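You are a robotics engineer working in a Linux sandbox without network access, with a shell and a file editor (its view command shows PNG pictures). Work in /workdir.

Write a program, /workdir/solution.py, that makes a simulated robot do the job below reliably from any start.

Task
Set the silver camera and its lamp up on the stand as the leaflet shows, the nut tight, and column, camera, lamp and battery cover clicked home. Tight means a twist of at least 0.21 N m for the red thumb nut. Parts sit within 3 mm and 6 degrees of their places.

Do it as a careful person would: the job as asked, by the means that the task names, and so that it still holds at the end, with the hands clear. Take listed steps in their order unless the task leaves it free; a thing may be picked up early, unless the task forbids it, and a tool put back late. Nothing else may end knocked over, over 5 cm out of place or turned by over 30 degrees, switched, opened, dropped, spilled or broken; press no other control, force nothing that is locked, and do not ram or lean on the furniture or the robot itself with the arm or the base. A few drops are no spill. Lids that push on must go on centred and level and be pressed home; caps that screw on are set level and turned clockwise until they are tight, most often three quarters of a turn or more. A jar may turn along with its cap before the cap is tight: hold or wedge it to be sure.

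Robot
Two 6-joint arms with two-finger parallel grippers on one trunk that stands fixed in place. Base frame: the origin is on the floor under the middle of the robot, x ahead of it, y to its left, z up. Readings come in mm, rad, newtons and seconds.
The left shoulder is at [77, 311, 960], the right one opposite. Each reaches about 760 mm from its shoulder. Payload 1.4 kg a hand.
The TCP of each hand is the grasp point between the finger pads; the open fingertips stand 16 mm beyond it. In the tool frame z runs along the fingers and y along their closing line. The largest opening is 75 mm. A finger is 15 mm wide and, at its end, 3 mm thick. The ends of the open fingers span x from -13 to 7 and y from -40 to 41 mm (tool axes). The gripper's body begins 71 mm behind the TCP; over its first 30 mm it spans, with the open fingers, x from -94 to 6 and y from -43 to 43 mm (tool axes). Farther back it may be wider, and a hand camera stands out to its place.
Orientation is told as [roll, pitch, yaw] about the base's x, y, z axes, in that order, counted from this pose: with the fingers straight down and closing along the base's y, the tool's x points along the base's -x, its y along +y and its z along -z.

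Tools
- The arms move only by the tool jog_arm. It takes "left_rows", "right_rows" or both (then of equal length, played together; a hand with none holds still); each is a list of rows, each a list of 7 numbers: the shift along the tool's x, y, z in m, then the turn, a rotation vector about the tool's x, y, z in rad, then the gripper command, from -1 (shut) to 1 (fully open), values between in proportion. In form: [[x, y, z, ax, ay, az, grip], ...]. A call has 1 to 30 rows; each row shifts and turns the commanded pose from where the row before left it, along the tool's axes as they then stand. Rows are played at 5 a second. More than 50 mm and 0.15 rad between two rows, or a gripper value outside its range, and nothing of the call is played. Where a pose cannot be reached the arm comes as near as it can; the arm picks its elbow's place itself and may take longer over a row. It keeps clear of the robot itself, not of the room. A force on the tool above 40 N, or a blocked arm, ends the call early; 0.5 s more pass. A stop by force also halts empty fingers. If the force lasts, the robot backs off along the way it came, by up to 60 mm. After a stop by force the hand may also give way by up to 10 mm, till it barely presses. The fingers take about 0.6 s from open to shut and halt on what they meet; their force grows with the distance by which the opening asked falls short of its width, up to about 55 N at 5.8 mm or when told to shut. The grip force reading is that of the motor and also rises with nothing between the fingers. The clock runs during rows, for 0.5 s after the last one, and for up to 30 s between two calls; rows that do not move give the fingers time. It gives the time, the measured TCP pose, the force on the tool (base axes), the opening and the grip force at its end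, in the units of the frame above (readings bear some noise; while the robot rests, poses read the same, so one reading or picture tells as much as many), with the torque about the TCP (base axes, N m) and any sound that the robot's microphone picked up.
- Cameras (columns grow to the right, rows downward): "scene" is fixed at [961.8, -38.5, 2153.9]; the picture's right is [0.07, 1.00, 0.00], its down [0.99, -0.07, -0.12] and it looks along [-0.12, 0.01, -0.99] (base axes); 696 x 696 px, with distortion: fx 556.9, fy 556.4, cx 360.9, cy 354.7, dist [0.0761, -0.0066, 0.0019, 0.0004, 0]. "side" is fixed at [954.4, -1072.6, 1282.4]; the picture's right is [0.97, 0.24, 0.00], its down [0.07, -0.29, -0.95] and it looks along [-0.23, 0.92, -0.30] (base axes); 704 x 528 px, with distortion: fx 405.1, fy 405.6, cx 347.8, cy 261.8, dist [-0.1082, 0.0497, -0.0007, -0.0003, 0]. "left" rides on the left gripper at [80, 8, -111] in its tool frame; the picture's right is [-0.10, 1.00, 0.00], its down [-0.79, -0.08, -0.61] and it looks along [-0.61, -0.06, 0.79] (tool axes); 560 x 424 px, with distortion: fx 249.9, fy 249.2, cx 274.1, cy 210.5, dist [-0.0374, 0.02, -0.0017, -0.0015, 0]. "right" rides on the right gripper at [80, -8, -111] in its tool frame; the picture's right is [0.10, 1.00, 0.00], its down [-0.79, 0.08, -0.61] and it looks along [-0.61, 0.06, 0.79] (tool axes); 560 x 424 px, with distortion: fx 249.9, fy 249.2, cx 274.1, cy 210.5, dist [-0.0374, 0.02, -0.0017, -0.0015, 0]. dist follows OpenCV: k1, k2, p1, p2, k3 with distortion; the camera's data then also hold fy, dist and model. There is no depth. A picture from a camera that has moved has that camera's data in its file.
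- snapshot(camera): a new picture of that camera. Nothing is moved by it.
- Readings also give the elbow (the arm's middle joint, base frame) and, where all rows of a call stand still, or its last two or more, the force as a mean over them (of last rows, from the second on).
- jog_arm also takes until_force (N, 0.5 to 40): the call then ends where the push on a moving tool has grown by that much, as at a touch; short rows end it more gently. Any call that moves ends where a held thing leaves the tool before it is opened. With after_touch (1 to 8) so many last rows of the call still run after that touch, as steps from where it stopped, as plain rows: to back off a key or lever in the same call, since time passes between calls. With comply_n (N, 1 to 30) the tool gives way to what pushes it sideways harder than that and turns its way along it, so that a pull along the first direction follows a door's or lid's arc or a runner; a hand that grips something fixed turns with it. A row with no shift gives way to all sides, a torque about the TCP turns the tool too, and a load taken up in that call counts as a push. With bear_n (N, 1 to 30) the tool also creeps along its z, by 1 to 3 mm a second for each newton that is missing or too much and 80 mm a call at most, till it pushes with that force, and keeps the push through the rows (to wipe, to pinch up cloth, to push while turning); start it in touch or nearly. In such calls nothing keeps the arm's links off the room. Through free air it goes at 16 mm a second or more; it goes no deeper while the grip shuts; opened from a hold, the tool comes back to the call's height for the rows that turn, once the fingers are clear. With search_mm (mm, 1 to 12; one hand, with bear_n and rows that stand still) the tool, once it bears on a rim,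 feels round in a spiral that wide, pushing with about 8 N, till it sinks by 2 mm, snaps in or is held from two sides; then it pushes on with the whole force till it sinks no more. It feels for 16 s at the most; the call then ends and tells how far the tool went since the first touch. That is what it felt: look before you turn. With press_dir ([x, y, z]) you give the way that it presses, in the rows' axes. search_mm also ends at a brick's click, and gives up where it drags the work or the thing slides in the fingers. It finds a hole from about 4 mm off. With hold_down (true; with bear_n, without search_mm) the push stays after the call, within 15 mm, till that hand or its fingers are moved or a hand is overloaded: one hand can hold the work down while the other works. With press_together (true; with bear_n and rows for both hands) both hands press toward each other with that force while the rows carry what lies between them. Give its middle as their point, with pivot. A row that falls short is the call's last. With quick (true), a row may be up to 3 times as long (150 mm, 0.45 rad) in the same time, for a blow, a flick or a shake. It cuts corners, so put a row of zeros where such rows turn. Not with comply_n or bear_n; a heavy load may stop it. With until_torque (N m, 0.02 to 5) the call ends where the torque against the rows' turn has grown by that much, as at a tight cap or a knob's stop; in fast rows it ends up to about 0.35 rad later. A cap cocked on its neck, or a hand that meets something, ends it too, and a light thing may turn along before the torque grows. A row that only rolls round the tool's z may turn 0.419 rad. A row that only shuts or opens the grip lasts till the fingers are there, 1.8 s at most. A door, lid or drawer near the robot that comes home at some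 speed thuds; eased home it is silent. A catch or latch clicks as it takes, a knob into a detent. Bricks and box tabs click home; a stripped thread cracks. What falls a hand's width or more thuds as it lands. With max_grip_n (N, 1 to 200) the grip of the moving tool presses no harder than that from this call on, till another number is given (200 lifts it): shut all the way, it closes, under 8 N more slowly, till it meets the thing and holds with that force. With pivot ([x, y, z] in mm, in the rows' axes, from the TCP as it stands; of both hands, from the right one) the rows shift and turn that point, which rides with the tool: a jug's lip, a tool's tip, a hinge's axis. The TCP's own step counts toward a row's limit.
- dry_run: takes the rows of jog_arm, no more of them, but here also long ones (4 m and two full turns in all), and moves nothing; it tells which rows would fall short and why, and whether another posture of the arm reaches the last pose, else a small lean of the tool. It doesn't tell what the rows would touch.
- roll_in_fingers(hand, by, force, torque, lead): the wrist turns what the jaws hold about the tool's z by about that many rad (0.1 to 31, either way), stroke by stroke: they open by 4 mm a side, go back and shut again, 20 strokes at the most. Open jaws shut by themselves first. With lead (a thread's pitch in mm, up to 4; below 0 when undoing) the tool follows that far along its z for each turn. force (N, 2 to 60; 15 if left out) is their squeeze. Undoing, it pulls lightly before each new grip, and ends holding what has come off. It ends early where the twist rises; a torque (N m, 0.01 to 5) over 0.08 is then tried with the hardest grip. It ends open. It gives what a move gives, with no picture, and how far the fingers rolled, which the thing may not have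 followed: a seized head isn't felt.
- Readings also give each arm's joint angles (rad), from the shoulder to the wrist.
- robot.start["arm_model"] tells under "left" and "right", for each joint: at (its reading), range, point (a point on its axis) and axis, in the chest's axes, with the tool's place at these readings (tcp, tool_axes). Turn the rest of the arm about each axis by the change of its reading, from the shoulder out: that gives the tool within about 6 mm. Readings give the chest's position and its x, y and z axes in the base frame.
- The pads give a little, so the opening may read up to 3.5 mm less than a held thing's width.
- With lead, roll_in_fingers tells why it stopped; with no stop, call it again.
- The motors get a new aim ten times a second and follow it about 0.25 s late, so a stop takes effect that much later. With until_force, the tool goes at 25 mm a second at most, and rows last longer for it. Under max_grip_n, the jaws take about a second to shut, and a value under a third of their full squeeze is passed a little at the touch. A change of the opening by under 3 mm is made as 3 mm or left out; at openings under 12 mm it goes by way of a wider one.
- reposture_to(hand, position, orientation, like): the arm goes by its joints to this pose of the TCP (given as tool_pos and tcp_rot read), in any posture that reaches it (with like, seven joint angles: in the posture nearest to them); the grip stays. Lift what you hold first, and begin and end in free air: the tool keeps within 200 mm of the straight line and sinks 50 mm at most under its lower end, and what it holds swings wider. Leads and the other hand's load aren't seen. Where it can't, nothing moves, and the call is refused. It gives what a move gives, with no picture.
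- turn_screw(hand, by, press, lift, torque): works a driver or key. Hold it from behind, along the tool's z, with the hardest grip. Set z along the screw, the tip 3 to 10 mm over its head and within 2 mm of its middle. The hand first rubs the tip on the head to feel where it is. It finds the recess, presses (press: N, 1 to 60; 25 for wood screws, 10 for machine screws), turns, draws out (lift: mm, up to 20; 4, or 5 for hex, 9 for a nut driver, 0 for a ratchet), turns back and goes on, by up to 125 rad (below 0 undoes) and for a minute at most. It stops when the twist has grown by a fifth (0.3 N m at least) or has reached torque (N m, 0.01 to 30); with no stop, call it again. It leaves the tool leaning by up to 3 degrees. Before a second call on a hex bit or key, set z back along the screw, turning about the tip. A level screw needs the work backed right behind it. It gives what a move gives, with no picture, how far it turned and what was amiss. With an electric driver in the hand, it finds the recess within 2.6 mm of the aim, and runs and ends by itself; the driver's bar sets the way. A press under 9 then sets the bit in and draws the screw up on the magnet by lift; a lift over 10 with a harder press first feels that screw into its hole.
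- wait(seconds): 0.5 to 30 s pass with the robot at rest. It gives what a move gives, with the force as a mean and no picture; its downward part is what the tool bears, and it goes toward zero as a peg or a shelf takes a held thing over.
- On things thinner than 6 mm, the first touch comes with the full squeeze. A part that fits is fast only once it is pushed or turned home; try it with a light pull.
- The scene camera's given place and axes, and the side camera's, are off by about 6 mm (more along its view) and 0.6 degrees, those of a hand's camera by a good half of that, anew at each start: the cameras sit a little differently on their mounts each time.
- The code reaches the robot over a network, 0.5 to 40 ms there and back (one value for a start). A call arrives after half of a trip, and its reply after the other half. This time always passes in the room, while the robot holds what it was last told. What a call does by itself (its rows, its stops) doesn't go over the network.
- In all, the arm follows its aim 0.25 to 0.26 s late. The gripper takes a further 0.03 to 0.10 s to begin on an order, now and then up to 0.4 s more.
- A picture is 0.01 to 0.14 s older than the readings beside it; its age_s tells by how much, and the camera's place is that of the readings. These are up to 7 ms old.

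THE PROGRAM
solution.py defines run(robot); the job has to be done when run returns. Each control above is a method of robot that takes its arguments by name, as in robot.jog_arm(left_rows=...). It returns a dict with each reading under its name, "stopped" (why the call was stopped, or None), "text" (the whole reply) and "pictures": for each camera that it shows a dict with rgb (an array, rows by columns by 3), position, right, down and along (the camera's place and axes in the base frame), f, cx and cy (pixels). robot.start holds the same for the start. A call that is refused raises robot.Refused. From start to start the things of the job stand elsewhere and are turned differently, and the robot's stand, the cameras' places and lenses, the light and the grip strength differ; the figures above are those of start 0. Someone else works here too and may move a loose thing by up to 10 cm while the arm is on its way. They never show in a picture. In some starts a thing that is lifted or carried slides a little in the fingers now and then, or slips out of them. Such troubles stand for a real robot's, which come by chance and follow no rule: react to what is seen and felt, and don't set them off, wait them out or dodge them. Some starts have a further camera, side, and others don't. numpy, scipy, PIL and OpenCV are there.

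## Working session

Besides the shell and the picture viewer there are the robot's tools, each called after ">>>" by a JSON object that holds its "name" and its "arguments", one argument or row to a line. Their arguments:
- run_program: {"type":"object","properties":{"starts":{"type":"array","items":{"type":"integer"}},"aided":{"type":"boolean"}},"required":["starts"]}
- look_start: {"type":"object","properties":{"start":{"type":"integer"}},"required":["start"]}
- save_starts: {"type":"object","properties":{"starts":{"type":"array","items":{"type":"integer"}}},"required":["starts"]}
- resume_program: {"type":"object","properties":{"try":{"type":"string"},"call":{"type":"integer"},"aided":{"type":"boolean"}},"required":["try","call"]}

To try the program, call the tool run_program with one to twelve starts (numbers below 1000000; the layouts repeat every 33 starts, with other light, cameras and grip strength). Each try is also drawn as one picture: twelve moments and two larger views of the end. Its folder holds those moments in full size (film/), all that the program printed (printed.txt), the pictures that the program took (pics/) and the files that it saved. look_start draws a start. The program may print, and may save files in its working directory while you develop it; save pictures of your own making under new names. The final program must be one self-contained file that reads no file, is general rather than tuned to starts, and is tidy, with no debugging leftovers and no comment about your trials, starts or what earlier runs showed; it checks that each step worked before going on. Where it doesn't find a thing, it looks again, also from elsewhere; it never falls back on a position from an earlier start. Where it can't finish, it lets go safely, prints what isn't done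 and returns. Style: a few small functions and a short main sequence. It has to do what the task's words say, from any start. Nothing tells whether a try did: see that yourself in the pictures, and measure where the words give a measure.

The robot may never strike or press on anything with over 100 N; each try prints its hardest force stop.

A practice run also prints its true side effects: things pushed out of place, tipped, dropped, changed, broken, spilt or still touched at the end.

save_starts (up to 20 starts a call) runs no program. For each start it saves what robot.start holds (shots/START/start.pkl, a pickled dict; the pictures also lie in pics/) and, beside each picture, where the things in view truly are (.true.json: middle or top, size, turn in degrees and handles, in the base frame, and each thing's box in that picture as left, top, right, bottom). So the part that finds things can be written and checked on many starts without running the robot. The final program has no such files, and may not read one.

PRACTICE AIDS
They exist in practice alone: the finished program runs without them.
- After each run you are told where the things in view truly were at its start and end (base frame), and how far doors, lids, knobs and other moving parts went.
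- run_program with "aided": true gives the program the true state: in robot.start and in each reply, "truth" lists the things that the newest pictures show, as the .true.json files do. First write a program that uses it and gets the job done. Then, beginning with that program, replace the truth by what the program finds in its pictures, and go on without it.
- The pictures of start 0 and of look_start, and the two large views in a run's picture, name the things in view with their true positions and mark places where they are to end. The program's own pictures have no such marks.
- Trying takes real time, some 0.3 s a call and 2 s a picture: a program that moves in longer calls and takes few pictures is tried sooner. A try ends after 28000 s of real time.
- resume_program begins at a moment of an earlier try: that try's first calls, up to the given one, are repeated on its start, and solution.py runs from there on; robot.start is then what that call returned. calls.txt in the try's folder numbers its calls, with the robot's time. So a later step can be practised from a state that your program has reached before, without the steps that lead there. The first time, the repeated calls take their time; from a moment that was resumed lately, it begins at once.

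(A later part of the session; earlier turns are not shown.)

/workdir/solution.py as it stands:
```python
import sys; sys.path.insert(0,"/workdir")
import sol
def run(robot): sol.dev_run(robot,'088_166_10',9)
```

```bash
cd /workdir && rm HOOK; grep -v "^   fit\|  pic" runs/089_start166/log.txt | head -80; cat runs/089_start166/printed.txt; cat t33_new.txt
```

```text
  seated diffuser [True, True] [-0.3 -0.5 -0.3 0.9 -0.7 2.1]
  slot 0.77 vs 1.23
HOME False [0.0 -4.0 -0.0 0.0 0.0 7.5]
ROUTE diffuser 0.97 left 21 [0.0 3.0 86.0] [0.0 0.9 -0.4]
   go right 22 [56]
   go left 23 [48, 11]
   group lamp q 0.51 n 722 s 1.9 [0.1 0.4 0.2 -0.3 -0.2 -1.2]
     settled 0 [-2.8 0.8 1.8 0.0 -0.1 -0.4]
     settled 1 [-2.3 -0.5 -0.2 -0.1 0.2 -0.3]
     settled 3 [0.3 0.3 -0.2 -0.3 0.4 0.2]
   at grip 18 [-0.3 -0.3 0.2 0.3 -0.4 -0.2] [0.1 0.2 0.5]
   gripped diffuser 20.9 50.2 [0.4 -0.1 1.0]
   go left 22 [13, 11]
  watch 216 seen 0.93 across 0.99 [-76.6 -173.4 -76.8]
   go right 29 [68]
   group lamp q 0.37 n 611 s 1.8 [-0.3 -0.2 0.9 0.3 -0.0 -0.2]
     settled 1 [0.4 -0.5 1.2 -0.1 -0.2 -0.0]
  lined 99 [-0.4 0.5 97.8 0.1 0.2 0.0] [1.1 0.8 1.0]
     settled 4 [-0.0 0.9 2.0 0.2 -0.1 -0.1]
  lined 85.45016274552205 [0.0 -0.9 83.4 -0.2 0.1 0.1] [1.2 0.8 1.1]
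     settled 4 [1.6 1.9 3.7 0.2 -0.3 0.3]
  lined 73.07508137276103 [-1.6 -1.9 69.4 -0.2 0.3 -0.3] [1.2 0.9 1.2]
     settled 3 [0.1 0.0 -0.5 -0.4 -0.4 0.2]
   group lamp q 0.35 n 574 s 1.2 [-0.4 -0.1 -0.2 -0.0 0.0 0.0]
     settled 0 [-0.2 -0.3 -0.6 -0.2 -0.2 0.2]
  lined 60.7 [0.2 0.3 61.3 0.2 0.2 -0.2] [0.9 0.5 0.5]
     settled 2 [-0.081 0.176 -0.099 -0.121 -0.161 0.106]
  lower [-1.5 0.2 58.0 0.0 0.2 0.0] [-0.9 -1.2 1.4]
  lower [0.6 -1.1 52.9 -0.1 -0.0 0.1] [-0.2 0.7 1.2]
  lower [-1.0 -0.6 50.3 -0.2 0.1 0.1] [0.6 -1.9 0.7]
  lower [0.1 -1.1 49.2 -0.1 0.0 -0.0] [1.5 -1.9 1.2]
  lower [-1.2 -0.3 45.7 -0.1 0.1 0.1] [-0.3 0.9 1.0]
  slide [-1.2 -0.3 45.7 -0.1 0.1 0.1] [-0.3 0.9 1.0]
  slide [0.5 -2.0 34.3 -0.2 0.2 -0.2] [-0.2 -0.5 3.1]
  slide [-0.8 -1.5 18.1 -0.4 0.4 -0.0] [-0.9 0.8 0.0]
  slide [0.1 -1.1 2.0 -0.4 0.2 -0.1] [-0.3 -1.1 3.5]
  slide [0.7 -0.1 1.2 0.1 -0.2 -0.1] [-0.1 -2.9 5.8]
  seated diffuser [True, True] [0.5 -0.2 2.1 -0.1 0.0 0.1]
  slot 0.97 vs 0.78
   go left 22 [10, 54]
   go right 24 [68]
END call 1011 11:23:31
0 camera(581,198,z782) now 22 after 2 route [('l', 57), ('r', 32)]
1 
2 battery(631,-340,z785) now 19 after 23 route [('r', 14)]; camera(579,78,z782) now 2 after 6 route [('l', 57), ('r', 32)]
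3 
4 camera(612,229,z782) now 9 after 16 route [('l', 57), ('r', 32)]
5 camera(611,251,z782) now 19 after 21 route [('l', 57), ('r', 32)]
6 
7 
8 battery(582,-73,z785) now 252 after 111 route [('r', 14)]
9 nut(590,142,z768) now 12 after 6 route [('l', 30), ('r', 30), ('l', 30)]
10 camera(541,89,z782) now 17 after 3 route [('l', 57), ('r', 32)]
11 battery(580,-267,z785) now 313 after 179 route [('r', 14)]
12 camera(568,233,z782) now 55 after 2 route [('l', 57), ('r', 57), ('l', 31)]
13 
14 
15 
16 
17 battery(572,-132,z785) now 115 after 153 route [('r', 14)]; camera(545,278,z782) now 46 after 1 route [('l', 57), ('r', 32)]
18 
19 
20 battery(584,-198,z785) now 289 after 6 route [('r', 14), ('l', 14), ('r', 14)]; cover(550,73,z766) now 26 after 0 route []; camera(624,85,z782) now 0 after 0 route []
21 camera(559,186,z782) now 28 after 0 route []
22 
23 camera(575,207,z790) now 1 after 1 route [('l', 31), ('r', 31), ('l', 31)]
24 nut(585,-161,z768) now 12 after 0 route []; battery(592,-212,z785) now 64 after 38 route [('r', 14)]
25 camera(575,233,z782) now 7 after 7 route [('l', 57), ('r', 57), ('l', 31)]
26 battery(584,-293,z785) now 330 after 377 route [('r', 14)]
27 battery(592,-289,z785) now 220 after 290 route [('r', 14)]
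28 
29 battery(616,-226,z785) now 86 after 159 route [('r', 14)]; camera(634,150,z790) now 0 after 0 route [('l', 32)]
30 
31 camera(584,171,z790) now 4 after 4 route [('l', 31), ('r', 31)]
32 battery(590,-81,z785) now 246 after 0 route []; camera(559,119,z782) now 0 after 0 route []
```

```bash
cd /workdir && cat build.py && python build.py && wc solution.py && grep -n "log(\|debug\|_CALLS\|open(\|pickle\| sc(" solution.py; python -m pyflakes solution.py 2>/dev/null | head; python -c "import solution" && sed -n 1,30p solution.py && diff good_082.py solution.py
```

```text
"""build.py [dev]: join the modules into solution.py, without the development logging."""
import ast,glob,sys,re
text='\n\n'.join(open(f).read().strip('\n')+'\n' for f in sorted(glob.glob('/workdir/src/[a-y]_*.py')))
def is_log(n):
    if isinstance(n,ast.Expr) and isinstance(n.value,ast.Call) and getattr(n.value.func,'id','') in('log','debug_picture'): return True
    return isinstance(n,ast.If) and not n.orelse and all(map(is_log,n.body))
drop=set()
for n in ast.walk(ast.parse(text)):
    if isinstance(n,ast.stmt) and is_log(n): drop|=set(range(n.lineno,n.end_lineno+1))
text='\n'.join(l for i,l in enumerate(text.split('\n'),1) if i not in drop).replace('; first = len(felt)','')
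text=open('/workdir/src/header.txt').read()+text
names={n.id for n in ast.walk(ast.parse(text)) if isinstance(n,ast.Name)}
assert not names&{'log','sc','debug_picture','_CALLS','VERBOSE','open'},names&{'log','sc','debug_picture','_CALLS','VERBOSE','open'}
open('/workdir/final.py','w').write(text)
if 'keep' not in sys.argv: open('/workdir/solution.py','w').write(text)
print(len(text.split('\n')),'lines')
2547 lines
  2546  16035 124918 solution.py
240:# Ranges of log(red / green), of log(blue / green) and of a third of log(brightness / the table's brightness).
284:            logs, (low, high) = np.log(self.rgb + 4), np.transpose(TONES[name])
1823:    front, rear = np.log(picture.read(picture.rgb.min(2), pixels) + 4)
2070:            gain = np.log(ways + .1) + 3 * tipping + RANDOM.uniform(0, 1)
"""Set up the photo stand as its leaflet shows.

Every part is found by fitting a model of its edges to the pictures, and one Kalman filter keeps the poses of parts,
hands and cameras together. Each part is picked up (changing hands where the reach asks for it), lined up over its
seat while the other hand's camera watches, pushed home and looked at again. The main sequence is run(), at the end.
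"""
import collections
import contextlib
import functools
import itertools
import operator

import cv2
import numpy as np
from scipy.spatial import ConvexHull
from scipy.spatial.distance import cdist
from scipy.spatial.transform import Rotation

DEG = np.pi / 180
X, Y, Z = np.eye(3)
first_item = operator.itemgetter(0)


# ---------------------------------------------------------------- poses (4 x 4, mm)

def pose(p=(0, 0, 0), R=None):
    T = np.eye(4)
    T[:3, 3] = p
    if R is not None:
        T[:3, :3] = R
893c893
<         """Bring the frame `at` of the tool onto the goal, using the stickiest joints least."""
---
>         """Bring the frame `at` of the tool onto the goal, using the stickiest joints least; give up if something is in the way."""
898c898
<             if abs(error).max() < 1 or k == tries:
---
>             if abs(error).max() < 1 or k == tries or k and np.linalg.norm(self.wrench[:3]) > 16:
1200c1200
<         A pinched sheet shows edge-on to its own hand's camera, which so tells nothing of how it lies in its plane.
---
>         A held sheet that shows edge-on, as a pinched one does to its own hand's camera, tells nothing of how it lies in its plane.
1206c1206
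<         edge_on = held and part.parent.camera is camera and part.parent.width == PINCH
---
>         edge_on = held and part.name in SHEETS and (abs(unit(ray)[1]) < .25 or part.parent.camera is camera and part.parent.width == PINCH)
1315c1315
< FURNITURE = [block(100, 2000, -1500, 1500, 0, TABLE - 1.5), block(-200, 135, -400, 400, 850, 925), block(-200, 70, -70, 70, 0, 1600)]
---
> FURNITURE = [block(100, 2000, -1500, 1500, 0, TABLE - 1.5), block(-200, 148, -400, 400, 838, 936), block(-200, 70, -70, 70, 0, 1600)]
1513a1514,1520
> def askew(T, degrees):
>     """Tool poses turned about the upright through their fingertips."""
>     tips = T @ inv(FINGERTIP)
>     tips[..., :3, :3] = turn(Z, degrees)[:3, :3] @ tips[..., :3, :3]
>     return tips @ FINGERTIP
> 
> 
1642c1649
< def grip(bench, arm, part, hold, width):
---
> def grip(bench, arm, part, hold, width, skew=0):
1644c1651
<     approach(bench, arm, part, hold, wide(width))
---
>     approach(bench, arm, part, inv(part.place()) @ askew(part.place() @ hold, skew), wide(width + abs(skew) / 2))
1662c1669
< def pick_up(bench, part, hold):
---
> def pick_up(bench, part, hold, skew=0):
1669c1676
<         grip(bench, arm, part, hold.T, hold.width)
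---
>         grip(bench, arm, part, hold.T, hold.width, skew)
1908c1915
<         costs[ok] += 2 * (1 - share_seen(apply(place, core(part.shape)[::3]), eyes, others)) ** 2 + part.missed_from(eyes)
---
>         costs[ok] += 2 * (1 - share_seen(apply(place, core(part.shape)[::3]), eyes, others)) ** 2 + part.missed_from(eyes) ** 3
1921a1929,1943
> def ways_askew(bench, part, place, others):
>     """The holds, each with a skew, with which the shutting fingers would turn a part at this place square to them, the best first."""
>     grasps, ways = GRASPS(part.name, False), []
>     for skew in (-32, -24, -16, -8, 8, 16, 24, 32):
>         tools, width = askew(place @ grasps.T, skew), grasps.width + abs(skew) / 2
>         ok = abs(tools[:, 2, 1]) < .1
>         for short in (0, 15, 35):
>             ok[ok] = clearance(hand_clouds('left', back(short)(tools[ok]), wide(width[ok])), [(part.shape, place)], 4) > 2
>         ok[ok] = clearance([(PART_CLOUDS[part.name], tools[ok] @ np.linalg.inv(grasps.T[ok]))], others[1:]) > 3
>         for arm in bench.arms if ok.any() else ():
>             costs = picking(arm, part, place, inv(place) @ tools[ok], width[ok], others) + grasps.cost[ok] + abs(skew) / 30
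>             ways += [(cost, Hold(arm, T, w), skew) for cost, T, w in zip(costs, grasps.T[ok], grasps.width[ok]) if cost < np.inf]
>     return [way[1:] for way in sorted(ways, key=first_item)]
> 
> 
2047c2069,2070
<             gain = np.log(len(ways_to_take(bench, part, ends[1], others)) + .1) + 3 * tipping + RANDOM.uniform(0, 1)
---
>             ways = len(ways_to_take(bench, part, ends[1], others)) + len(ways_askew(bench, part, ends[1], others)) / 4
>             gain = np.log(ways + .1) + 3 * tipping + RANDOM.uniform(0, 1)
2064a2088,2095
> def take_askew(bench, part):
>     """Pick up a part whose sides no hand can face squarely; tell whether there was a way to."""
>     ways = ways_askew(bench, part, part.place(), obstacles(bench, part)) if len(part.misses) < 2 else []
>     if ways:
>         pick_up(bench, part, *ways[0])
>     return bool(ways)
> 
> 
2113c2144
<         elif not (part.parent or unblock(bench, part) or nudge(bench, part)):
---
>         elif not (part.parent or unblock(bench, part) or take_askew(bench, part) or nudge(bench, part)):
2127a2159
> ASLANT = [shift(y=y) @ turn(Z, angle) for y in (-4, 4) for angle in (-7.5, 7.5)]
2158a2191,2194
>     def may_poke(self):
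>         """Whether a push from above is the thing to try."""
>         return self.guided and self.astray() < 3.5 or self.tries > 4
> 
2248a2285,2296
> def check_slot(bench, seat, views):
>     """A sheet may have gone down with one edge outside its slot; note it if the pictures clearly say so."""
>     def merit(offset):
>         fits = [locate(view.picture, seat.part.shape, inv(eye.camera.place()) @ seat.place() @ offset, spread(.8, .5, 1.5, 1, 1, .7),
>                        bench.occluders(eye.camera, [seat.part])) for eye, view in views.items()]
>         return sum(fit.merit for fit in fits if fit)
> 
>     offset = max(ASLANT, key=merit)
>     if merit(offset) > merit(np.eye(4)) + .25:
>         seat.part.reset(seat.base, seat.T @ offset, spread(.8, .2, 1.5, 1, 1, .5))
> 
> 
2256,2257c2304,2307
<         seen = [part in bench.look(eye).seen for eye in eyes_on(arm)]
<         if any(seen):
---
>         views = {eye: bench.look(eye) for eye in eyes_on(arm)}
>         if any(part in view.seen for view in views.values()):
>             if part.name in SHEETS and seat.home():
>                 check_slot(bench, seat, views)
2345,2346c2395
<     may_poke = seat.guided or seat.tries > 4
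<     if part.parent is not seat.base or not seat.home() and (seat.tries % 2 == 0 or not may_poke):
---
>     if part.parent is not seat.base or not seat.home() and (seat.tries % 2 == 0 or not seat.may_poke()):
2353c2402
<     if not seat.home() and may_poke:
---
>     if not seat.home() and seat.may_poke():
```

```bash
cd /workdir && cp solution.py cand_090.py && rm -rf src_090 && cp -r src src_090 && free -m | head -2 && df -h /workdir | tail -1
```

```text
               total        used        free      shared  buff/cache   available
Mem:            3984         416        3434          13         410        3568
/dev/vda        252G   13G   70G  15% /
```

>>> {"name": "run_program", "arguments": {
  "starts": [168,169,170,171,172,173]
}}

```text
start 168: the program ran to its end; ended at 1634 s after 980 calls; force stops 0; side effects: none; picture: runs/090_start168/film.png
truly, at the start (base frame, mm): photo stand foot middle [473.0, -109.0, 782.0], turned -75.0 degrees; camera bracket middle [349.0, -84.0, 782.0], turned -93.0 degrees; green battery middle [287.0, -112.0, 785.0], turned 62.0 degrees; green battery middle [521.0, -266.0, 785.0], turned -113.0 degrees; amber filter middle [348.0, -289.0, 807.0], turned -85.0 degrees; white diffuser middle [358.0, -379.0, 816.0], turned -85.0 degrees; square column middle [428.0, -268.0, 831.0], turned -85.0 degrees; red thumb nut middle [298.0, 138.0, 768.0], turned 57.0 degrees; silver camera middle [520.0, 62.0, 790.0], turned -90.0 degrees; black photo lamp middle [418.0, 98.0, 784.0], turned 52.0 degrees; blue battery cover middle [320.0, 231.0, 766.0], turned -85.0 degrees; camera parts holder middle [387.0, -331.0, 771.0], turned -85.0 degrees; bracket rest middle [349.0, -84.0, 767.0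], turned -93.0 degrees; photo stand leaflet middle [558.0, 382.0, 893.0], turned -49.0 degrees; glass cake dome middle [720.0, -230.0, 862.0], turned 0.0 degrees; blue washing bowl middle [490.0, -580.0, 801.0], turned 0.0 degrees
truly, at the end (base frame, mm): photo stand foot middle [473.0, -109.0, 782.0], turned -75.0 degrees; camera bracket middle [473.0, -109.0, 891.0], turned -73.0 degrees; green battery middle [486.0, -153.0, 944.0], turned 29.0 degrees; amber filter middle [471.0, -173.0, 938.0], turned -72.0 degrees; white diffuser middle [464.0, -176.0, 946.0], turned -73.0 degrees; square column middle [473.0, -109.0, 837.0], turned 105.0 degrees; red thumb nut middle [473.0, -109.0, 900.0], turned -2.0 degrees; silver camera middle [446.0, -47.0, 921.0], turned -73.0 degrees; black photo lamp middle [482.0, -169.0, 926.0], turned -73.0 degrees; blue battery cover middle [491.0, -167.0, 968.0], turned 107.0 degrees; camera parts holder middle [387.0, -331.0, 771.0], turned -85.0 degrees; photo stand leaflet middle [558.0, 382.0, 893.0], turned -49.0 degrees; blue washing bowl middle [490.0, -580.0, 801.0], turned 0.0 degrees; bracket rest middle [348.0, -84.0, 767.0], turned -93.0 degrees
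Trouble: the column does not go in.
Trouble: the column does not go in.
Trouble: the lamp is not seen where it was.
The camera and its lamp are set up.

start 169: the program ran to its end; ended at 1781 s after 1111 calls; force stops 0; side effects: none; picture: runs/090_start169/film.png
truly, at the start (base frame, mm): photo stand foot middle [555.0, 42.0, 782.0], turned -93.0 degrees; camera bracket middle [397.0, 122.0, 768.0], turned -87.0 degrees; green battery middle [449.0, -291.0, 785.0], turned 54.0 degrees; green battery middle [462.0, -27.0, 785.0], turned -132.0 degrees; amber filter middle [451.0, -120.0, 807.0], turned -90.0 degrees; white diffuser middle [454.0, -210.0, 816.0], turned -90.0 degrees; square column middle [533.0, -106.0, 831.0], turned -90.0 degrees; red thumb nut middle [425.0, 267.0, 768.0], turned -94.0 degrees; silver camera middle [612.0, 229.0, 782.0], turned 124.0 degrees; black photo lamp middle [514.0, 255.0, 784.0], turned -93.0 degrees; blue battery cover middle [412.0, 404.0, 766.0], turned -94.0 degrees; blue washing bowl middle [590.0, -430.0, 801.0], turned 0.0 degrees; camera parts holder middle [487.0, -166.0, 771.0], turned -90.0 degrees; photo stand leaflet middle [655.0, 528.0, 893.0], turned -48.0 degrees
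truly, at the end (base frame, mm): photo stand foot middle [555.0, 42.0, 782.0], turned -93.0 degrees; camera bracket middle [555.0, 42.0, 891.0], turned -91.0 degrees; green battery middle [554.0, -3.0, 944.0], turned 80.0 degrees; green battery middle [554.0, -34.0, 944.0], turned -42.0 degrees; amber filter middle [534.0, -18.0, 938.0], turned -91.0 degrees; white diffuser middle [525.0, -18.0, 946.0], turned -91.0 degrees; square column middle [555.0, 42.0, 837.0], turned -93.0 degrees; red thumb nut middle [555.0, 42.0, 900.0], turned -70.0 degrees; silver camera middle [548.0, 110.0, 921.0], turned -90.0 degrees; black photo lamp middle [545.0, -18.0, 926.0], turned -91.0 degrees; blue battery cover middle [554.0, -18.0, 968.0], turned 89.0 degrees; camera parts holder middle [487.0, -165.0, 771.0], turned -90.0 degrees; bracket rest middle [442.0, 86.0, 767.0], turned -92.0 degrees; blue washing bowl middle [590.0, -430.0, 801.0], turned 0.0 degrees
The camera and its lamp are set up.

start 170: the program ran to its end; ended at 1725 s after 1040 calls; force stops 0; side effects: none; picture: runs/090_start170/film.png
truly, at the start (base frame, mm): photo stand foot middle [588.0, 41.0, 782.0], turned -96.0 degrees; camera bracket middle [430.0, 60.0, 782.0], turned -89.0 degrees; green battery middle [423.0, -334.0, 785.0], turned -82.0 degrees; green battery middle [397.0, -174.0, 785.0], turned -1.0 degrees; amber filter middle [470.0, -136.0, 807.0], turned -81.0 degrees; white diffuser middle [487.0, -224.0, 816.0], turned -81.0 degrees; square column middle [548.0, -108.0, 831.0], turned -81.0 degrees; red thumb nut middle [420.0, 234.0, 768.0], turned -126.0 degrees; silver camera middle [611.0, 251.0, 782.0], turned -179.0 degrees; black photo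 lamp middle [506.0, 244.0, 784.0], turned 74.0 degrees; blue battery cover middle [398.0, 368.0, 766.0], turned 117.0 degrees; camera parts holder middle [513.0, -174.0, 771.0], turned -81.0 degrees; bracket rest middle [430.0, 60.0, 767.0], turned -89.0 degrees; photo stand leaflet middle [658.0, 532.0, 893.0], turned -51.0 degrees
truly, at the end (base frame, mm): photo stand foot middle [588.0, 41.0, 782.0], turned -96.0 degrees; camera bracket middle [588.0, 41.0, 891.0], turned -95.0 degrees; green battery middle [585.0, -4.0, 944.0], turned 26.0 degrees; green battery middle [582.0, -34.0, 944.0], turned 84.0 degrees; amber filter middle [563.0, -17.0, 938.0], turned -95.0 degrees; white diffuser middle [555.0, -16.0, 946.0], turned -95.0 degrees; square column middle [588.0, 41.0, 837.0], turned -97.0 degrees; red thumb nut middle [588.0, 41.0, 900.0], turned -168.0 degrees; silver camera middle [587.0, 109.0, 921.0], turned -95.0 degrees; black photo lamp middle [574.0, -18.0, 926.0], turned -95.0 degrees; blue battery cover middle [583.0, -19.0, 968.0], turned 86.0 degrees; camera parts holder middle [513.0, -174.0, 771.0], turned -81.0 degrees; blue washing bowl middle [590.0, -430.0, 801.0], turned 0.0 degrees; bracket rest middle [430.0, 60.0, 767.0], turned -89.0 degrees
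The camera and its lamp are set up.

start 171: the program ran to its end; ended at 1565 s after 937 calls; force stops 0; side effects: none; picture: runs/090_start171/film.png
truly, at the start (base frame, mm): photo stand foot middle [403.0, 43.0, 782.0], turned 77.0 degrees; camera bracket middle [258.0, 47.0, 782.0], turned 85.0 degrees; green battery middle [484.0, -277.0, 785.0], turned -78.0 degrees; green battery middle [429.0, -232.0, 785.0], turned -21.0 degrees; amber filter middle [290.0, -124.0, 807.0], turned -90.0 degrees; white diffuser middle [293.0, -214.0, 816.0], turned -90.0 degrees; square column middle [372.0, -109.0, 831.0], turned -90.0 degrees; red thumb nut middle [332.0, 187.0, 768.0], turned -165.0 degrees; silver camera middle [466.0, 209.0, 782.0], turned 119.0 degrees; black photo lamp middle [347.0, 282.0, 795.0], turned -87.0 degrees; blue battery cover middle [263.0, 260.0, 766.0], turned 146.0 degrees; camera parts holder middle [326.0, -169.0, 771.0], turned -90.0 degrees; bracket rest middle [271.0, 56.0, 767.0], turned -93.0 degrees; glass cake dome middle [670.0, -80.0, 862.0], turned 0.0 degrees; blue washing bowl middle [440.0, -430.0, 801.0], turned 0.0 degrees; side plate middle [660.0, 240.0, 789.0], turned -25.0 degrees
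truly, at the end (base frame, mm): photo stand foot middle [403.0, 43.0, 782.0], turned 77.0 degrees; camera bracket middle [403.0, 43.0, 891.0], turned -101.0 degrees; green battery middle [388.0, -31.0, 944.0], turned 85.0 degrees; green battery middle [394.0, 0.0, 944.0], turned -68.0 degrees; amber filter middle [372.0, -11.0, 938.0], turned -101.0 degrees; white diffuser middle [364.0, -10.0, 946.0], turned -101.0 degrees; square column middle [403.0, 43.0, 837.0], turned -103.0 degrees; red thumb nut middle [403.0, 43.0, 900.0], turned 69.0 degrees; silver camera middle [409.0, 111.0, 921.0], turned -102.0 degrees; black photo lamp middle [382.0, -14.0, 926.0], turned -101.0 degrees; blue battery cover middle [391.0, -16.0, 968.0], turned 78.0 degrees; blue washing bowl middle [440.0, -430.0, 801.0], turned 0.0 degrees; camera parts holder middle [327.0, -169.0, 771.0], turned -90.0 degrees; photo stand leaflet middle [505.0, 528.0, 893.0], turned -48.0 degrees; bracket rest middle [270.0, 56.0, 767.0], turned -93.0 degrees
The camera and its lamp are set up.

start 172: the program ran to its end; ended at 1648 s after 1005 calls; force stops 0; side effects: none; picture: runs/090_start172/film.png
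truly, at the start (base frame, mm): photo stand foot middle [516.0, 20.0, 782.0], turned -102.0 degrees; camera bracket middle [362.0, 30.0, 777.0], turned -86.0 degrees; green battery middle [369.0, -352.0, 785.0], turned 103.0 degrees; green battery middle [330.0, -126.0, 785.0], turned 140.0 degrees; amber filter middle [419.0, -169.0, 807.0], turned -86.0 degrees; white diffuser middle [428.0, -258.0, 816.0], turned -86.0 degrees; square column middle [499.0, -148.0, 831.0], turned -86.0 degrees; red thumb nut middle [339.0, 200.0, 768.0], turned -138.0 degrees; silver camera middle [544.0, 203.0, 782.0], turned 0.0 degrees; black photo lamp middle [432.0, 216.0, 795.0], turned -117.0 degrees; blue battery cover middle [352.0, 280.0, 766.0], turned 107.0 degrees; bracket rest middle [398.0, 35.0, 767.0], turned -86.0 degrees; blue washing bowl middle [540.0, -480.0, 801.0], turned 0.0 degrees; camera parts holder middle [458.0, -211.0, 771.0], turned -86.0 degrees
truly, at the end (base frame, mm): photo stand foot middle [515.0, 19.0, 782.0], turned -102.0 degrees; camera bracket middle [515.0, 20.0, 891.0], turned -101.0 degrees; green battery middle [507.0, -24.0, 944.0], turned 160.0 degrees; green battery middle [500.0, -54.0, 944.0], turned 80.0 degrees; amber filter middle [484.0, -36.0, 938.0], turned -101.0 degrees; white diffuser middle [475.0, -34.0, 946.0], turned -101.0 degrees; square column middle [515.0, 19.0, 837.0], turned -103.0 degrees; red thumb nut middle [515.0, 19.0, 900.0], turned -122.0 degrees; silver camera middle [522.0, 88.0, 921.0], turned -102.0 degrees; black photo lamp middle [495.0, -37.0, 926.0], turned -101.0 degrees; blue battery cover middle [503.0, -39.0, 968.0], turned 79.0 degrees; camera parts holder middle [458.0, -211.0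, 771.0], turned -86.0 degrees; blue washing bowl middle [540.0, -480.0, 801.0], turned 0.0 degrees; photo stand leaflet middle [605.0, 478.0, 893.0], turned -48.0 degrees; bracket rest middle [398.0, 35.0, 767.0], turned -86.0 degrees
The camera and its lamp are set up.

start 173: the program ran to its end; ended at 1518 s after 957 calls; force stops 0; side effects: none; picture: runs/090_start173/film.png
truly, at the start (base frame, mm): photo stand foot middle [511.0, 58.0, 782.0], turned -80.0 degrees; camera bracket middle [368.0, 78.0, 782.0], turned -94.0 degrees; green battery middle [582.0, -73.0, 785.0], turned 56.0 degrees; green battery middle [366.0, -298.0, 785.0], turned -147.0 degrees; amber filter middle [405.0, -130.0, 807.0], turned -90.0 degrees; white diffuser middle [408.0, -220.0, 816.0], turned -90.0 degrees; square column middle [486.0, -115.0, 831.0], turned -90.0 degrees; red thumb nut middle [394.0, 252.0, 768.0], turned 117.0 degrees; silver camera middle [537.0, 244.0, 790.0], turned -90.0 degrees; black photo lamp middle [468.0, 281.0, 795.0], turned -97.0 degrees; blue battery cover middle [354.0, 329.0, 766.0], turned 85.0 degrees; bracket rest middle [368.0, 78.0, 767.0], turned -94.0 degrees; camera parts holder middle [441.0, -175.0, 771.0], turned -90.0 degrees; photo stand leaflet middle [605.0, 528.0, 893.0], turned -48.0 degrees; blue washing bowl middle [540.0, -430.0, 801.0], turned 0.0 degrees
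truly, at the end (base frame, mm): photo stand foot middle [511.0, 58.0, 782.0], turned -80.0 degrees; camera bracket middle [511.0, 58.0, 891.0], turned -79.0 degrees; green battery middle [525.0, -15.0, 944.0], turned 39.0 degrees; green battery middle [520.0, 14.0, 944.0], turned -24.0 degrees; amber filter middle [502.0, -5.0, 938.0], turned -80.0 degrees; white diffuser middle [495.0, -5.0, 946.0], turned -80.0 degrees; square column middle [511.0, 58.0, 837.0], turned -81.0 degrees; red thumb nut middle [511.0, 58.0, 900.0], turned 115.0 degrees; silver camera middle [492.0, 124.0, 921.0], turned -80.0 degrees; black photo lamp middle [513.0, -2.0, 926.0], turned -80.0 degrees; blue battery cover middle [522.0, -1.0, 968.0], turned -80.0 degrees; camera parts holder middle [441.0, -175.0, 771.0], turned -90.0 degrees; blue washing bowl middle [540.0, -430.0, 801.0], turned 0.0 degrees; bracket rest middle [368.0, 78.0, 767.0], turned -94.0 degrees; photo stand leaflet middle [605.0, 528.0, 893.0], turned -48.0 degrees
The camera and its lamp are set up.
```

```bash
cd /workdir && cmp solution.py cand_090.py && echo same
```

```text
same
```

>>> {"name": "run_program", "arguments": {
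  "starts": [174,175,176,177,178,179]
}}

```text
start 174: the program ran to its end; ended at 1743 s after 1027 calls; force stops 0; side effects: none; picture: runs/091_start174/film.png
truly, at the start (base frame, mm): photo stand foot middle [511.0, 8.0, 782.0], turned -78.0 degrees; camera bracket middle [380.0, -21.0, 782.0], turned -85.0 degrees; green battery middle [457.0, -117.0, 785.0], turned -111.0 degrees; green battery middle [357.0, -185.0, 785.0], turned 74.0 degrees; amber filter middle [434.0, -192.0, 807.0], turned -96.0 degrees; white diffuser middle [426.0, -282.0, 816.0], turned -96.0 degrees; square column middle [516.0, -187.0, 831.0], turned -96.0 degrees; red thumb nut middle [590.0, 142.0, 768.0], turned -96.0 degrees; silver camera middle [524.0, 180.0, 782.0], turned 89.0 degrees; black photo lamp middle [446.0, 231.0, 795.0], turned -88.0 degrees; blue battery cover middle [366.0, 191.0, 766.0], turned -46.0 degrees; blue washing bowl middle [540.0, -480.0, 801.0], turned 0.0 degrees; camera parts holder middle [465.0, -241.0, 771.0], turned -96.0 degrees; photo stand leaflet middle [605.0, 478.0, 893.0], turned -48.0 degrees
truly, at the end (base frame, mm): photo stand foot middle [511.0, 8.0, 782.0], turned -78.0 degrees; camera bracket middle [511.0, 8.0, 891.0], turned -76.0 degrees; green battery middle [522.0, -36.0, 944.0], turned -131.0 degrees; green battery middle [529.0, -65.0, 944.0], turned 20.0 degrees; amber filter middle [506.0, -55.0, 938.0], turned -77.0 degrees; white diffuser middle [499.0, -57.0, 946.0], turned -77.0 degrees; square column middle [511.0, 8.0, 837.0], turned -78.0 degrees; red thumb nut middle [511.0, 8.0, 900.0], turned -161.0 degrees; silver camera middle [488.0, 73.0, 921.0], turned -78.0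 degrees; black photo lamp middle [517.0, -52.0, 926.0], turned -77.0 degrees; blue battery cover middle [525.0, -50.0, 968.0], turned -77.0 degrees; camera parts holder middle [465.0, -241.0, 771.0], turned -96.0 degrees; blue washing bowl middle [540.0, -480.0, 801.0], turned 0.0 degrees; photo stand leaflet middle [605.0, 478.0, 893.0], turned -48.0 degrees
Trouble: the left arm was stopped.
Trouble: the lamp has left the fingers.
The camera and its lamp are set up.

start 175: the program ran to its end; ended at 1539 s after 862 calls; force stops 0; side effects: none; picture: runs/091_start175/film.png
truly, at the start (base frame, mm): photo stand foot middle [519.0, -92.0, 782.0], turned -101.0 degrees; camera bracket middle [397.0, -103.0, 782.0], turned -84.0 degrees; green battery middle [507.0, -217.0, 785.0], turned -3.0 degrees; green battery middle [504.0, -438.0, 785.0], turned 49.0 degrees; amber filter middle [401.0, -292.0, 807.0], turned -94.0 degrees; white diffuser middle [397.0, -381.0, 816.0], turned -94.0 degrees; square column middle [483.0, -282.0, 831.0], turned -94.0 degrees; red thumb nut middle [448.0, 57.0, 768.0], turned 115.0 degrees; silver camera middle [541.0, 89.0, 782.0], turned -152.0 degrees; black photo lamp middle [442.0, 140.0, 795.0], turned -90.0 degrees; blue battery cover middle [351.0, 249.0, 766.0], turned 65.0 degrees; photo stand leaflet middle [608.0, 386.0, 893.0], turned -49.0 degrees; camera parts holder middle [434.0, -339.0, 771.0], turned -94.0 degrees; blue washing bowl middle [540.0, -580.0, 801.0], turned 0.0 degrees
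truly, at the end (base frame, mm): photo stand foot middle [519.0, -92.0, 782.0], turned -101.0 degrees; camera bracket middle [519.0, -92.0, 891.0], turned -99.0 degrees; green battery middle [512.0, -136.0, 944.0], turned -127.0 degrees; amber filter middle [490.0, -148.0, 938.0], turned -99.0 degrees; white diffuser middle [482.0, -147.0, 946.0], turned -99.0 degrees; square column middle [519.0, -92.0, 837.0], turned -101.0 degrees; red thumb nut middle [519.0, -92.0, 900.0], turned 28.0 degrees; silver camera middle [523.0, -23.0, 921.0], turned -100.0 degrees; black photo lamp middle [501.0, -150.0, 926.0], turned -99.0 degrees; blue battery cover middle [510.0, -151.0, 968.0], turned 81.0 degrees; camera parts holder middle [434.0, -339.0, 771.0], turned -94.0 degrees; bracket rest middle [397.0, -103.0, 767.0], turned -84.0 degrees; photo stand leaflet middle [608.0, 386.0, 893.0], turned -49.0 degrees; blue washing bowl middle [540.0, -580.0, 801.0], turned 0.0 degrees
The camera and its lamp are set up.

start 176: the program ran to its end; ended at 1709 s after 1040 calls; force stops 0; side effects: none; picture: runs/091_start176/film.png
truly, at the start (base frame, mm): photo stand foot middle [533.0, -102.0, 782.0], turned -93.0 degrees; camera bracket middle [397.0, -23.0, 782.0], turned -107.0 degrees; green battery middle [580.0, -267.0, 785.0], turned 40.0 degrees; green battery middle [373.0, -195.0, 785.0], turned -157.0 degrees; amber filter middle [403.0, -288.0, 807.0], turned -89.0 degrees; white diffuser middle [407.0, -378.0, 816.0], turned -89.0 degrees; square column middle [484.0, -272.0, 831.0], turned -89.0 degrees; red thumb nut middle [356.0, 148.0, 768.0], turned 33.0 degrees; silver camera middle [566.0, 97.0, 790.0], turned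 -67.0 degrees; black photo lamp middle [434.0, 132.0, 795.0], turned -95.0 degrees; blue battery cover middle [498.0, 85.0, 766.0], turned 88.0 degrees; photo stand leaflet middle [605.0, 378.0, 893.0], turned -48.0 degrees; camera parts holder middle [440.0, -332.0, 771.0], turned -89.0 degrees; blue washing bowl middle [540.0, -580.0, 801.0], turned 0.0 degrees
truly, at the end (base frame, mm): photo stand foot middle [532.0, -102.0, 782.0], turned -93.0 degrees; camera bracket middle [532.0, -102.0, 891.0], turned -91.0 degrees; green battery middle [532.0, -147.0, 944.0], turned 27.0 degrees; green battery middle [530.0, -177.0, 944.0], turned -69.0 degrees; amber filter middle [511.0, -162.0, 938.0], turned -92.0 degrees; white diffuser middle [503.0, -161.0, 946.0], turned -92.0 degrees; square column middle [532.0, -102.0, 837.0], turned -93.0 degrees; red thumb nut middle [532.0, -102.0, 900.0], turned -3.0 degrees; silver camera middle [527.0, -34.0, 921.0], turned -92.0 degrees; black photo lamp middle [522.0, -162.0, 926.0], turned -92.0 degrees; blue battery cover middle [531.0, -162.0, 968.0], turned 87.0 degrees; camera parts holder middle [440.0, -332.0, 771.0], turned -89.0 degrees; photo stand leaflet middle [605.0, 378.0, 893.0], turned -48.0 degrees; blue washing bowl middle [540.0, -580.0, 801.0], turned 0.0 degrees
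The camera and its lamp are set up.

start 177: the program ran to its end; ended at 1772 s after 1034 calls; force stops 0; side effects: none; picture: runs/091_start177/film.png
truly, at the start (base frame, mm): photo stand foot middle [513.0, 71.0, 782.0], turned -86.0 degrees; camera bracket middle [376.0, 99.0, 782.0], turned -80.0 degrees; green battery middle [436.0, -293.0, 785.0], turned 77.0 degrees; green battery middle [530.0, -271.0, 785.0], turned -105.0 degrees; amber filter middle [477.0, -126.0, 807.0], turned -82.0 degrees; white diffuser middle [493.0, -215.0, 816.0], turned -82.0 degrees; square column middle [556.0, -99.0, 831.0], turned -82.0 degrees; red thumb nut middle [500.0, 250.0, 768.0], turned -98.0 degrees; silver camera middle [568.0, 233.0, 782.0], turned 75.0 degrees; black photo lamp middle [428.0, 260.0, 784.0], turned 2.0 degrees; blue battery cover middle [359.0, 359.0, 766.0], turned 90.0 degrees; blue washing bowl middle [540.0, -430.0, 801.0], turned 0.0 degrees; photo stand leaflet middle [605.0, 528.0, 893.0], turned -48.0 degrees; camera parts holder middle [520.0, -165.0, 771.0], turned -82.0 degrees; bracket rest middle [376.0, 99.0, 767.0], turned -80.0 degrees
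truly, at the end (base frame, mm): photo stand foot middle [513.0, 71.0, 782.0], turned -86.0 degrees; camera bracket middle [513.0, 71.0, 891.0], turned -84.0 degrees; amber filter middle [499.0, 9.0, 938.0], turned -84.0 degrees; white diffuser middle [492.0, 8.0, 946.0], turned -84.0 degrees; square column middle [513.0, 71.0, 837.0], turned -86.0 degrees; red thumb nut middle [513.0, 71.0, 900.0], turned -165.0 degrees; silver camera middle [499.0, 138.0, 921.0], turned -83.0 degrees; black photo lamp middle [510.0, 10.0, 926.0], turned -84.0 degrees; blue battery cover middle [519.0, 11.0, 968.0], turned -84.0 degrees; blue washing bowl middle [540.0, -430.0, 801.0], turned 0.0 degrees; bracket rest middle [376.0, 99.0, 767.0], turned -80.0 degrees; camera parts holder middle [520.0, -165.0, 771.0], turned -81.0 degrees; photo stand leaflet middle [605.0, 528.0, 893.0], turned -48.0 degrees
Trouble: the battery is not seen where it was.
Trouble: the battery is not seen where it was.
The camera and its lamp are set up.

start 178: the program ran to its end; ended at 1709 s after 972 calls; force stops 0; side effects: none; picture: runs/091_start178/film.png
truly, at the start (base frame, mm): photo stand foot middle [439.0, 112.0, 782.0], turned -92.0 degrees; camera bracket middle [288.0, 124.0, 780.0], turned 132.0 degrees; green battery middle [479.0, -40.0, 785.0], turned -46.0 degrees; green battery middle [258.0, -122.0, 785.0], turned -137.0 degrees; amber filter middle [318.0, -105.0, 807.0], turned -90.0 degrees; white diffuser middle [321.0, -195.0, 816.0], turned -90.0 degrees; square column middle [399.0, -90.0, 831.0], turned -90.0 degrees; red thumb nut middle [376.0, 291.0, 768.0], turned 148.0 degrees; silver camera middle [461.0, 286.0, 790.0],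 turned -69.0 degrees; black photo lamp middle [279.0, 283.0, 795.0], turned -86.0 degrees; blue battery cover middle [248.0, 408.0, 766.0], turned -144.0 degrees; blue washing bowl middle [440.0, -380.0, 801.0], turned 0.0 degrees; bracket rest middle [310.0, 75.0, 767.0], turned -79.0 degrees; photo stand leaflet middle [505.0, 578.0, 893.0], turned -48.0 degrees; camera parts holder middle [355.0, -150.0, 771.0], turned -90.0 degrees; side plate middle [660.0, 290.0, 789.0], turned -25.0 degrees
truly, at the end (base frame, mm): photo stand foot middle [438.0, 112.0, 782.0], turned -92.0 degrees; camera bracket middle [438.0, 112.0, 891.0], turned -91.0 degrees; green battery middle [437.0, 67.0, 944.0], turned -60.0 degrees; green battery middle [437.0, 37.0, 944.0], turned -49.0 degrees; amber filter middle [417.0, 52.0, 938.0], turned 89.0 degrees; white diffuser middle [409.0, 53.0, 946.0], turned -91.0 degrees; square column middle [438.0, 112.0, 837.0], turned -92.0 degrees; red thumb nut middle [438.0, 112.0, 900.0], turned 54.0 degrees; silver camera middle [432.0, 180.0, 921.0], turned -90.0 degrees; black photo lamp middle [428.0, 53.0, 926.0], turned -91.0 degrees; blue battery cover middle [437.0, 52.0, 968.0], turned -91.0 degrees; blue washing bowl middle [440.0, -380.0, 801.0], turned 0.0 degrees; camera parts holder middle [355.0, -150.0, 771.0], turned -90.0 degrees; photo stand leaflet middle [505.0, 578.0, 893.0], turned -48.0 degrees; bracket rest middle [310.0, 75.0, 767.0], turned -79.0 degrees
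Trouble: the battery is not seen where it was.
Trouble: the battery is not found.
Trouble: the camera has slid in the fingers.
The camera and its lamp are set up.

start 179: the program ran to its end; ended at 1666 s after 961 calls; force stops 0; side effects: none; picture: runs/091_start179/film.png
truly, at the start (base frame, mm): photo stand foot middle [528.0, 28.0, 782.0], turned -90.0 degrees; camera bracket middle [389.0, 54.0, 782.0], turned -95.0 degrees; green battery middle [560.0, -204.0, 785.0], turned -129.0 degrees; green battery middle [372.0, -318.0, 785.0], turned -9.0 degrees; amber filter middle [405.0, -130.0, 807.0], turned -90.0 degrees; white diffuser middle [408.0, -220.0, 816.0], turned -90.0 degrees; square column middle [486.0, -115.0, 831.0], turned -90.0 degrees; red thumb nut middle [453.0, 209.0, 768.0], turned 111.0 degrees; silver camera middle [547.0, 198.0, 782.0], turned -176.0 degrees; black photo lamp middle [442.0, 290.0, 795.0], turned -90.0 degrees; blue battery cover middle [358.0, 252.0, 766.0], turned -142.0 degrees; blue washing bowl middle [540.0, -430.0, 801.0], turned 0.0 degrees; photo stand leaflet middle [604.0, 534.0, 893.0], turned -48.0 degrees; camera parts holder middle [441.0, -175.0, 771.0], turned -90.0 degrees
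truly, at the end (base frame, mm): photo stand foot middle [528.0, 28.0, 782.0], turned -90.0 degrees; camera bracket middle [528.0, 28.0, 891.0], turned -88.0 degrees; green battery middle [531.0, -47.0, 944.0], turned -121.0 degrees; green battery middle [529.0, -17.0, 944.0], turned 121.0 degrees; amber filter middle [510.0, -33.0, 938.0], turned -88.0 degrees; white diffuser middle [502.0, -34.0, 946.0], turned -88.0 degrees; square column middle [528.0, 28.0, 837.0], turned -90.0 degrees; red thumb nut middle [528.0, 28.0, 900.0], turned 32.0 degrees; silver camera middle [518.0, 95.0, 921.0], turned -87.0 degrees; black photo lamp middle [521.0, -33.0, 926.0], turned -88.0 degrees; blue battery cover middle [530.0, -32.0, 968.0], turned -88.0 degrees; camera parts holder middle [441.0, -175.0, 771.0], turned -90.0 degrees; blue washing bowl middle [540.0, -430.0, 801.0], turned 0.0 degrees; photo stand leaflet middle [604.0, 534.0, 893.0], turned -48.0 degrees; bracket rest middle [390.0, 54.0, 767.0], turned -95.0 degrees
The camera and its lamp are set up.
```

```bash
cd /workdir; ls runs/091_start174 | head; wc -l runs/091_start174/calls.txt; sed -n 1,5p runs/091_start174/calls.txt | cut -c1-250; for r in runs/090_start1* runs/091_start1*; do echo "$r: $(grep -ci 'click' $r/calls.txt) click lines, $(grep -ci 'thud' $r/calls.txt) thud, $(grep -ci 'stop' $r/calls.txt) stop"; done; grep -i -n "stop\|thud" runs/091_start174/calls.txt | cut -c1-300 | head; cat runs/091_start174/printed.txt
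```

```text
calls.txt
film
film.png
pics
printed.txt
solution.py
1027 runs/091_start174/calls.txt
1 0.7 s snapshot
2 8.8 s reposture_to
3 12.2 s jog_arm
4 12.9 s reposture_to
5 16.2 s jog_arm
runs/090_start168: 0 click lines, 0 thud, 0 stop
runs/090_start169: 0 click lines, 0 thud, 0 stop
runs/090_start170: 0 click lines, 0 thud, 0 stop
runs/090_start171: 0 click lines, 0 thud, 0 stop
runs/090_start172: 0 click lines, 0 thud, 0 stop
runs/090_start173: 0 click lines, 0 thud, 0 stop
runs/091_start174: 0 click lines, 0 thud, 0 stop
runs/091_start175: 0 click lines, 0 thud, 0 stop
runs/091_start176: 0 click lines, 0 thud, 0 stop
runs/091_start177: 0 click lines, 0 thud, 0 stop
runs/091_start178: 0 click lines, 0 thud, 0 stop
runs/091_start179: 0 click lines, 0 thud, 0 stop
Trouble: the left arm was stopped.
Trouble: the lamp has left the fingers.
The camera and its lamp are set up.
```

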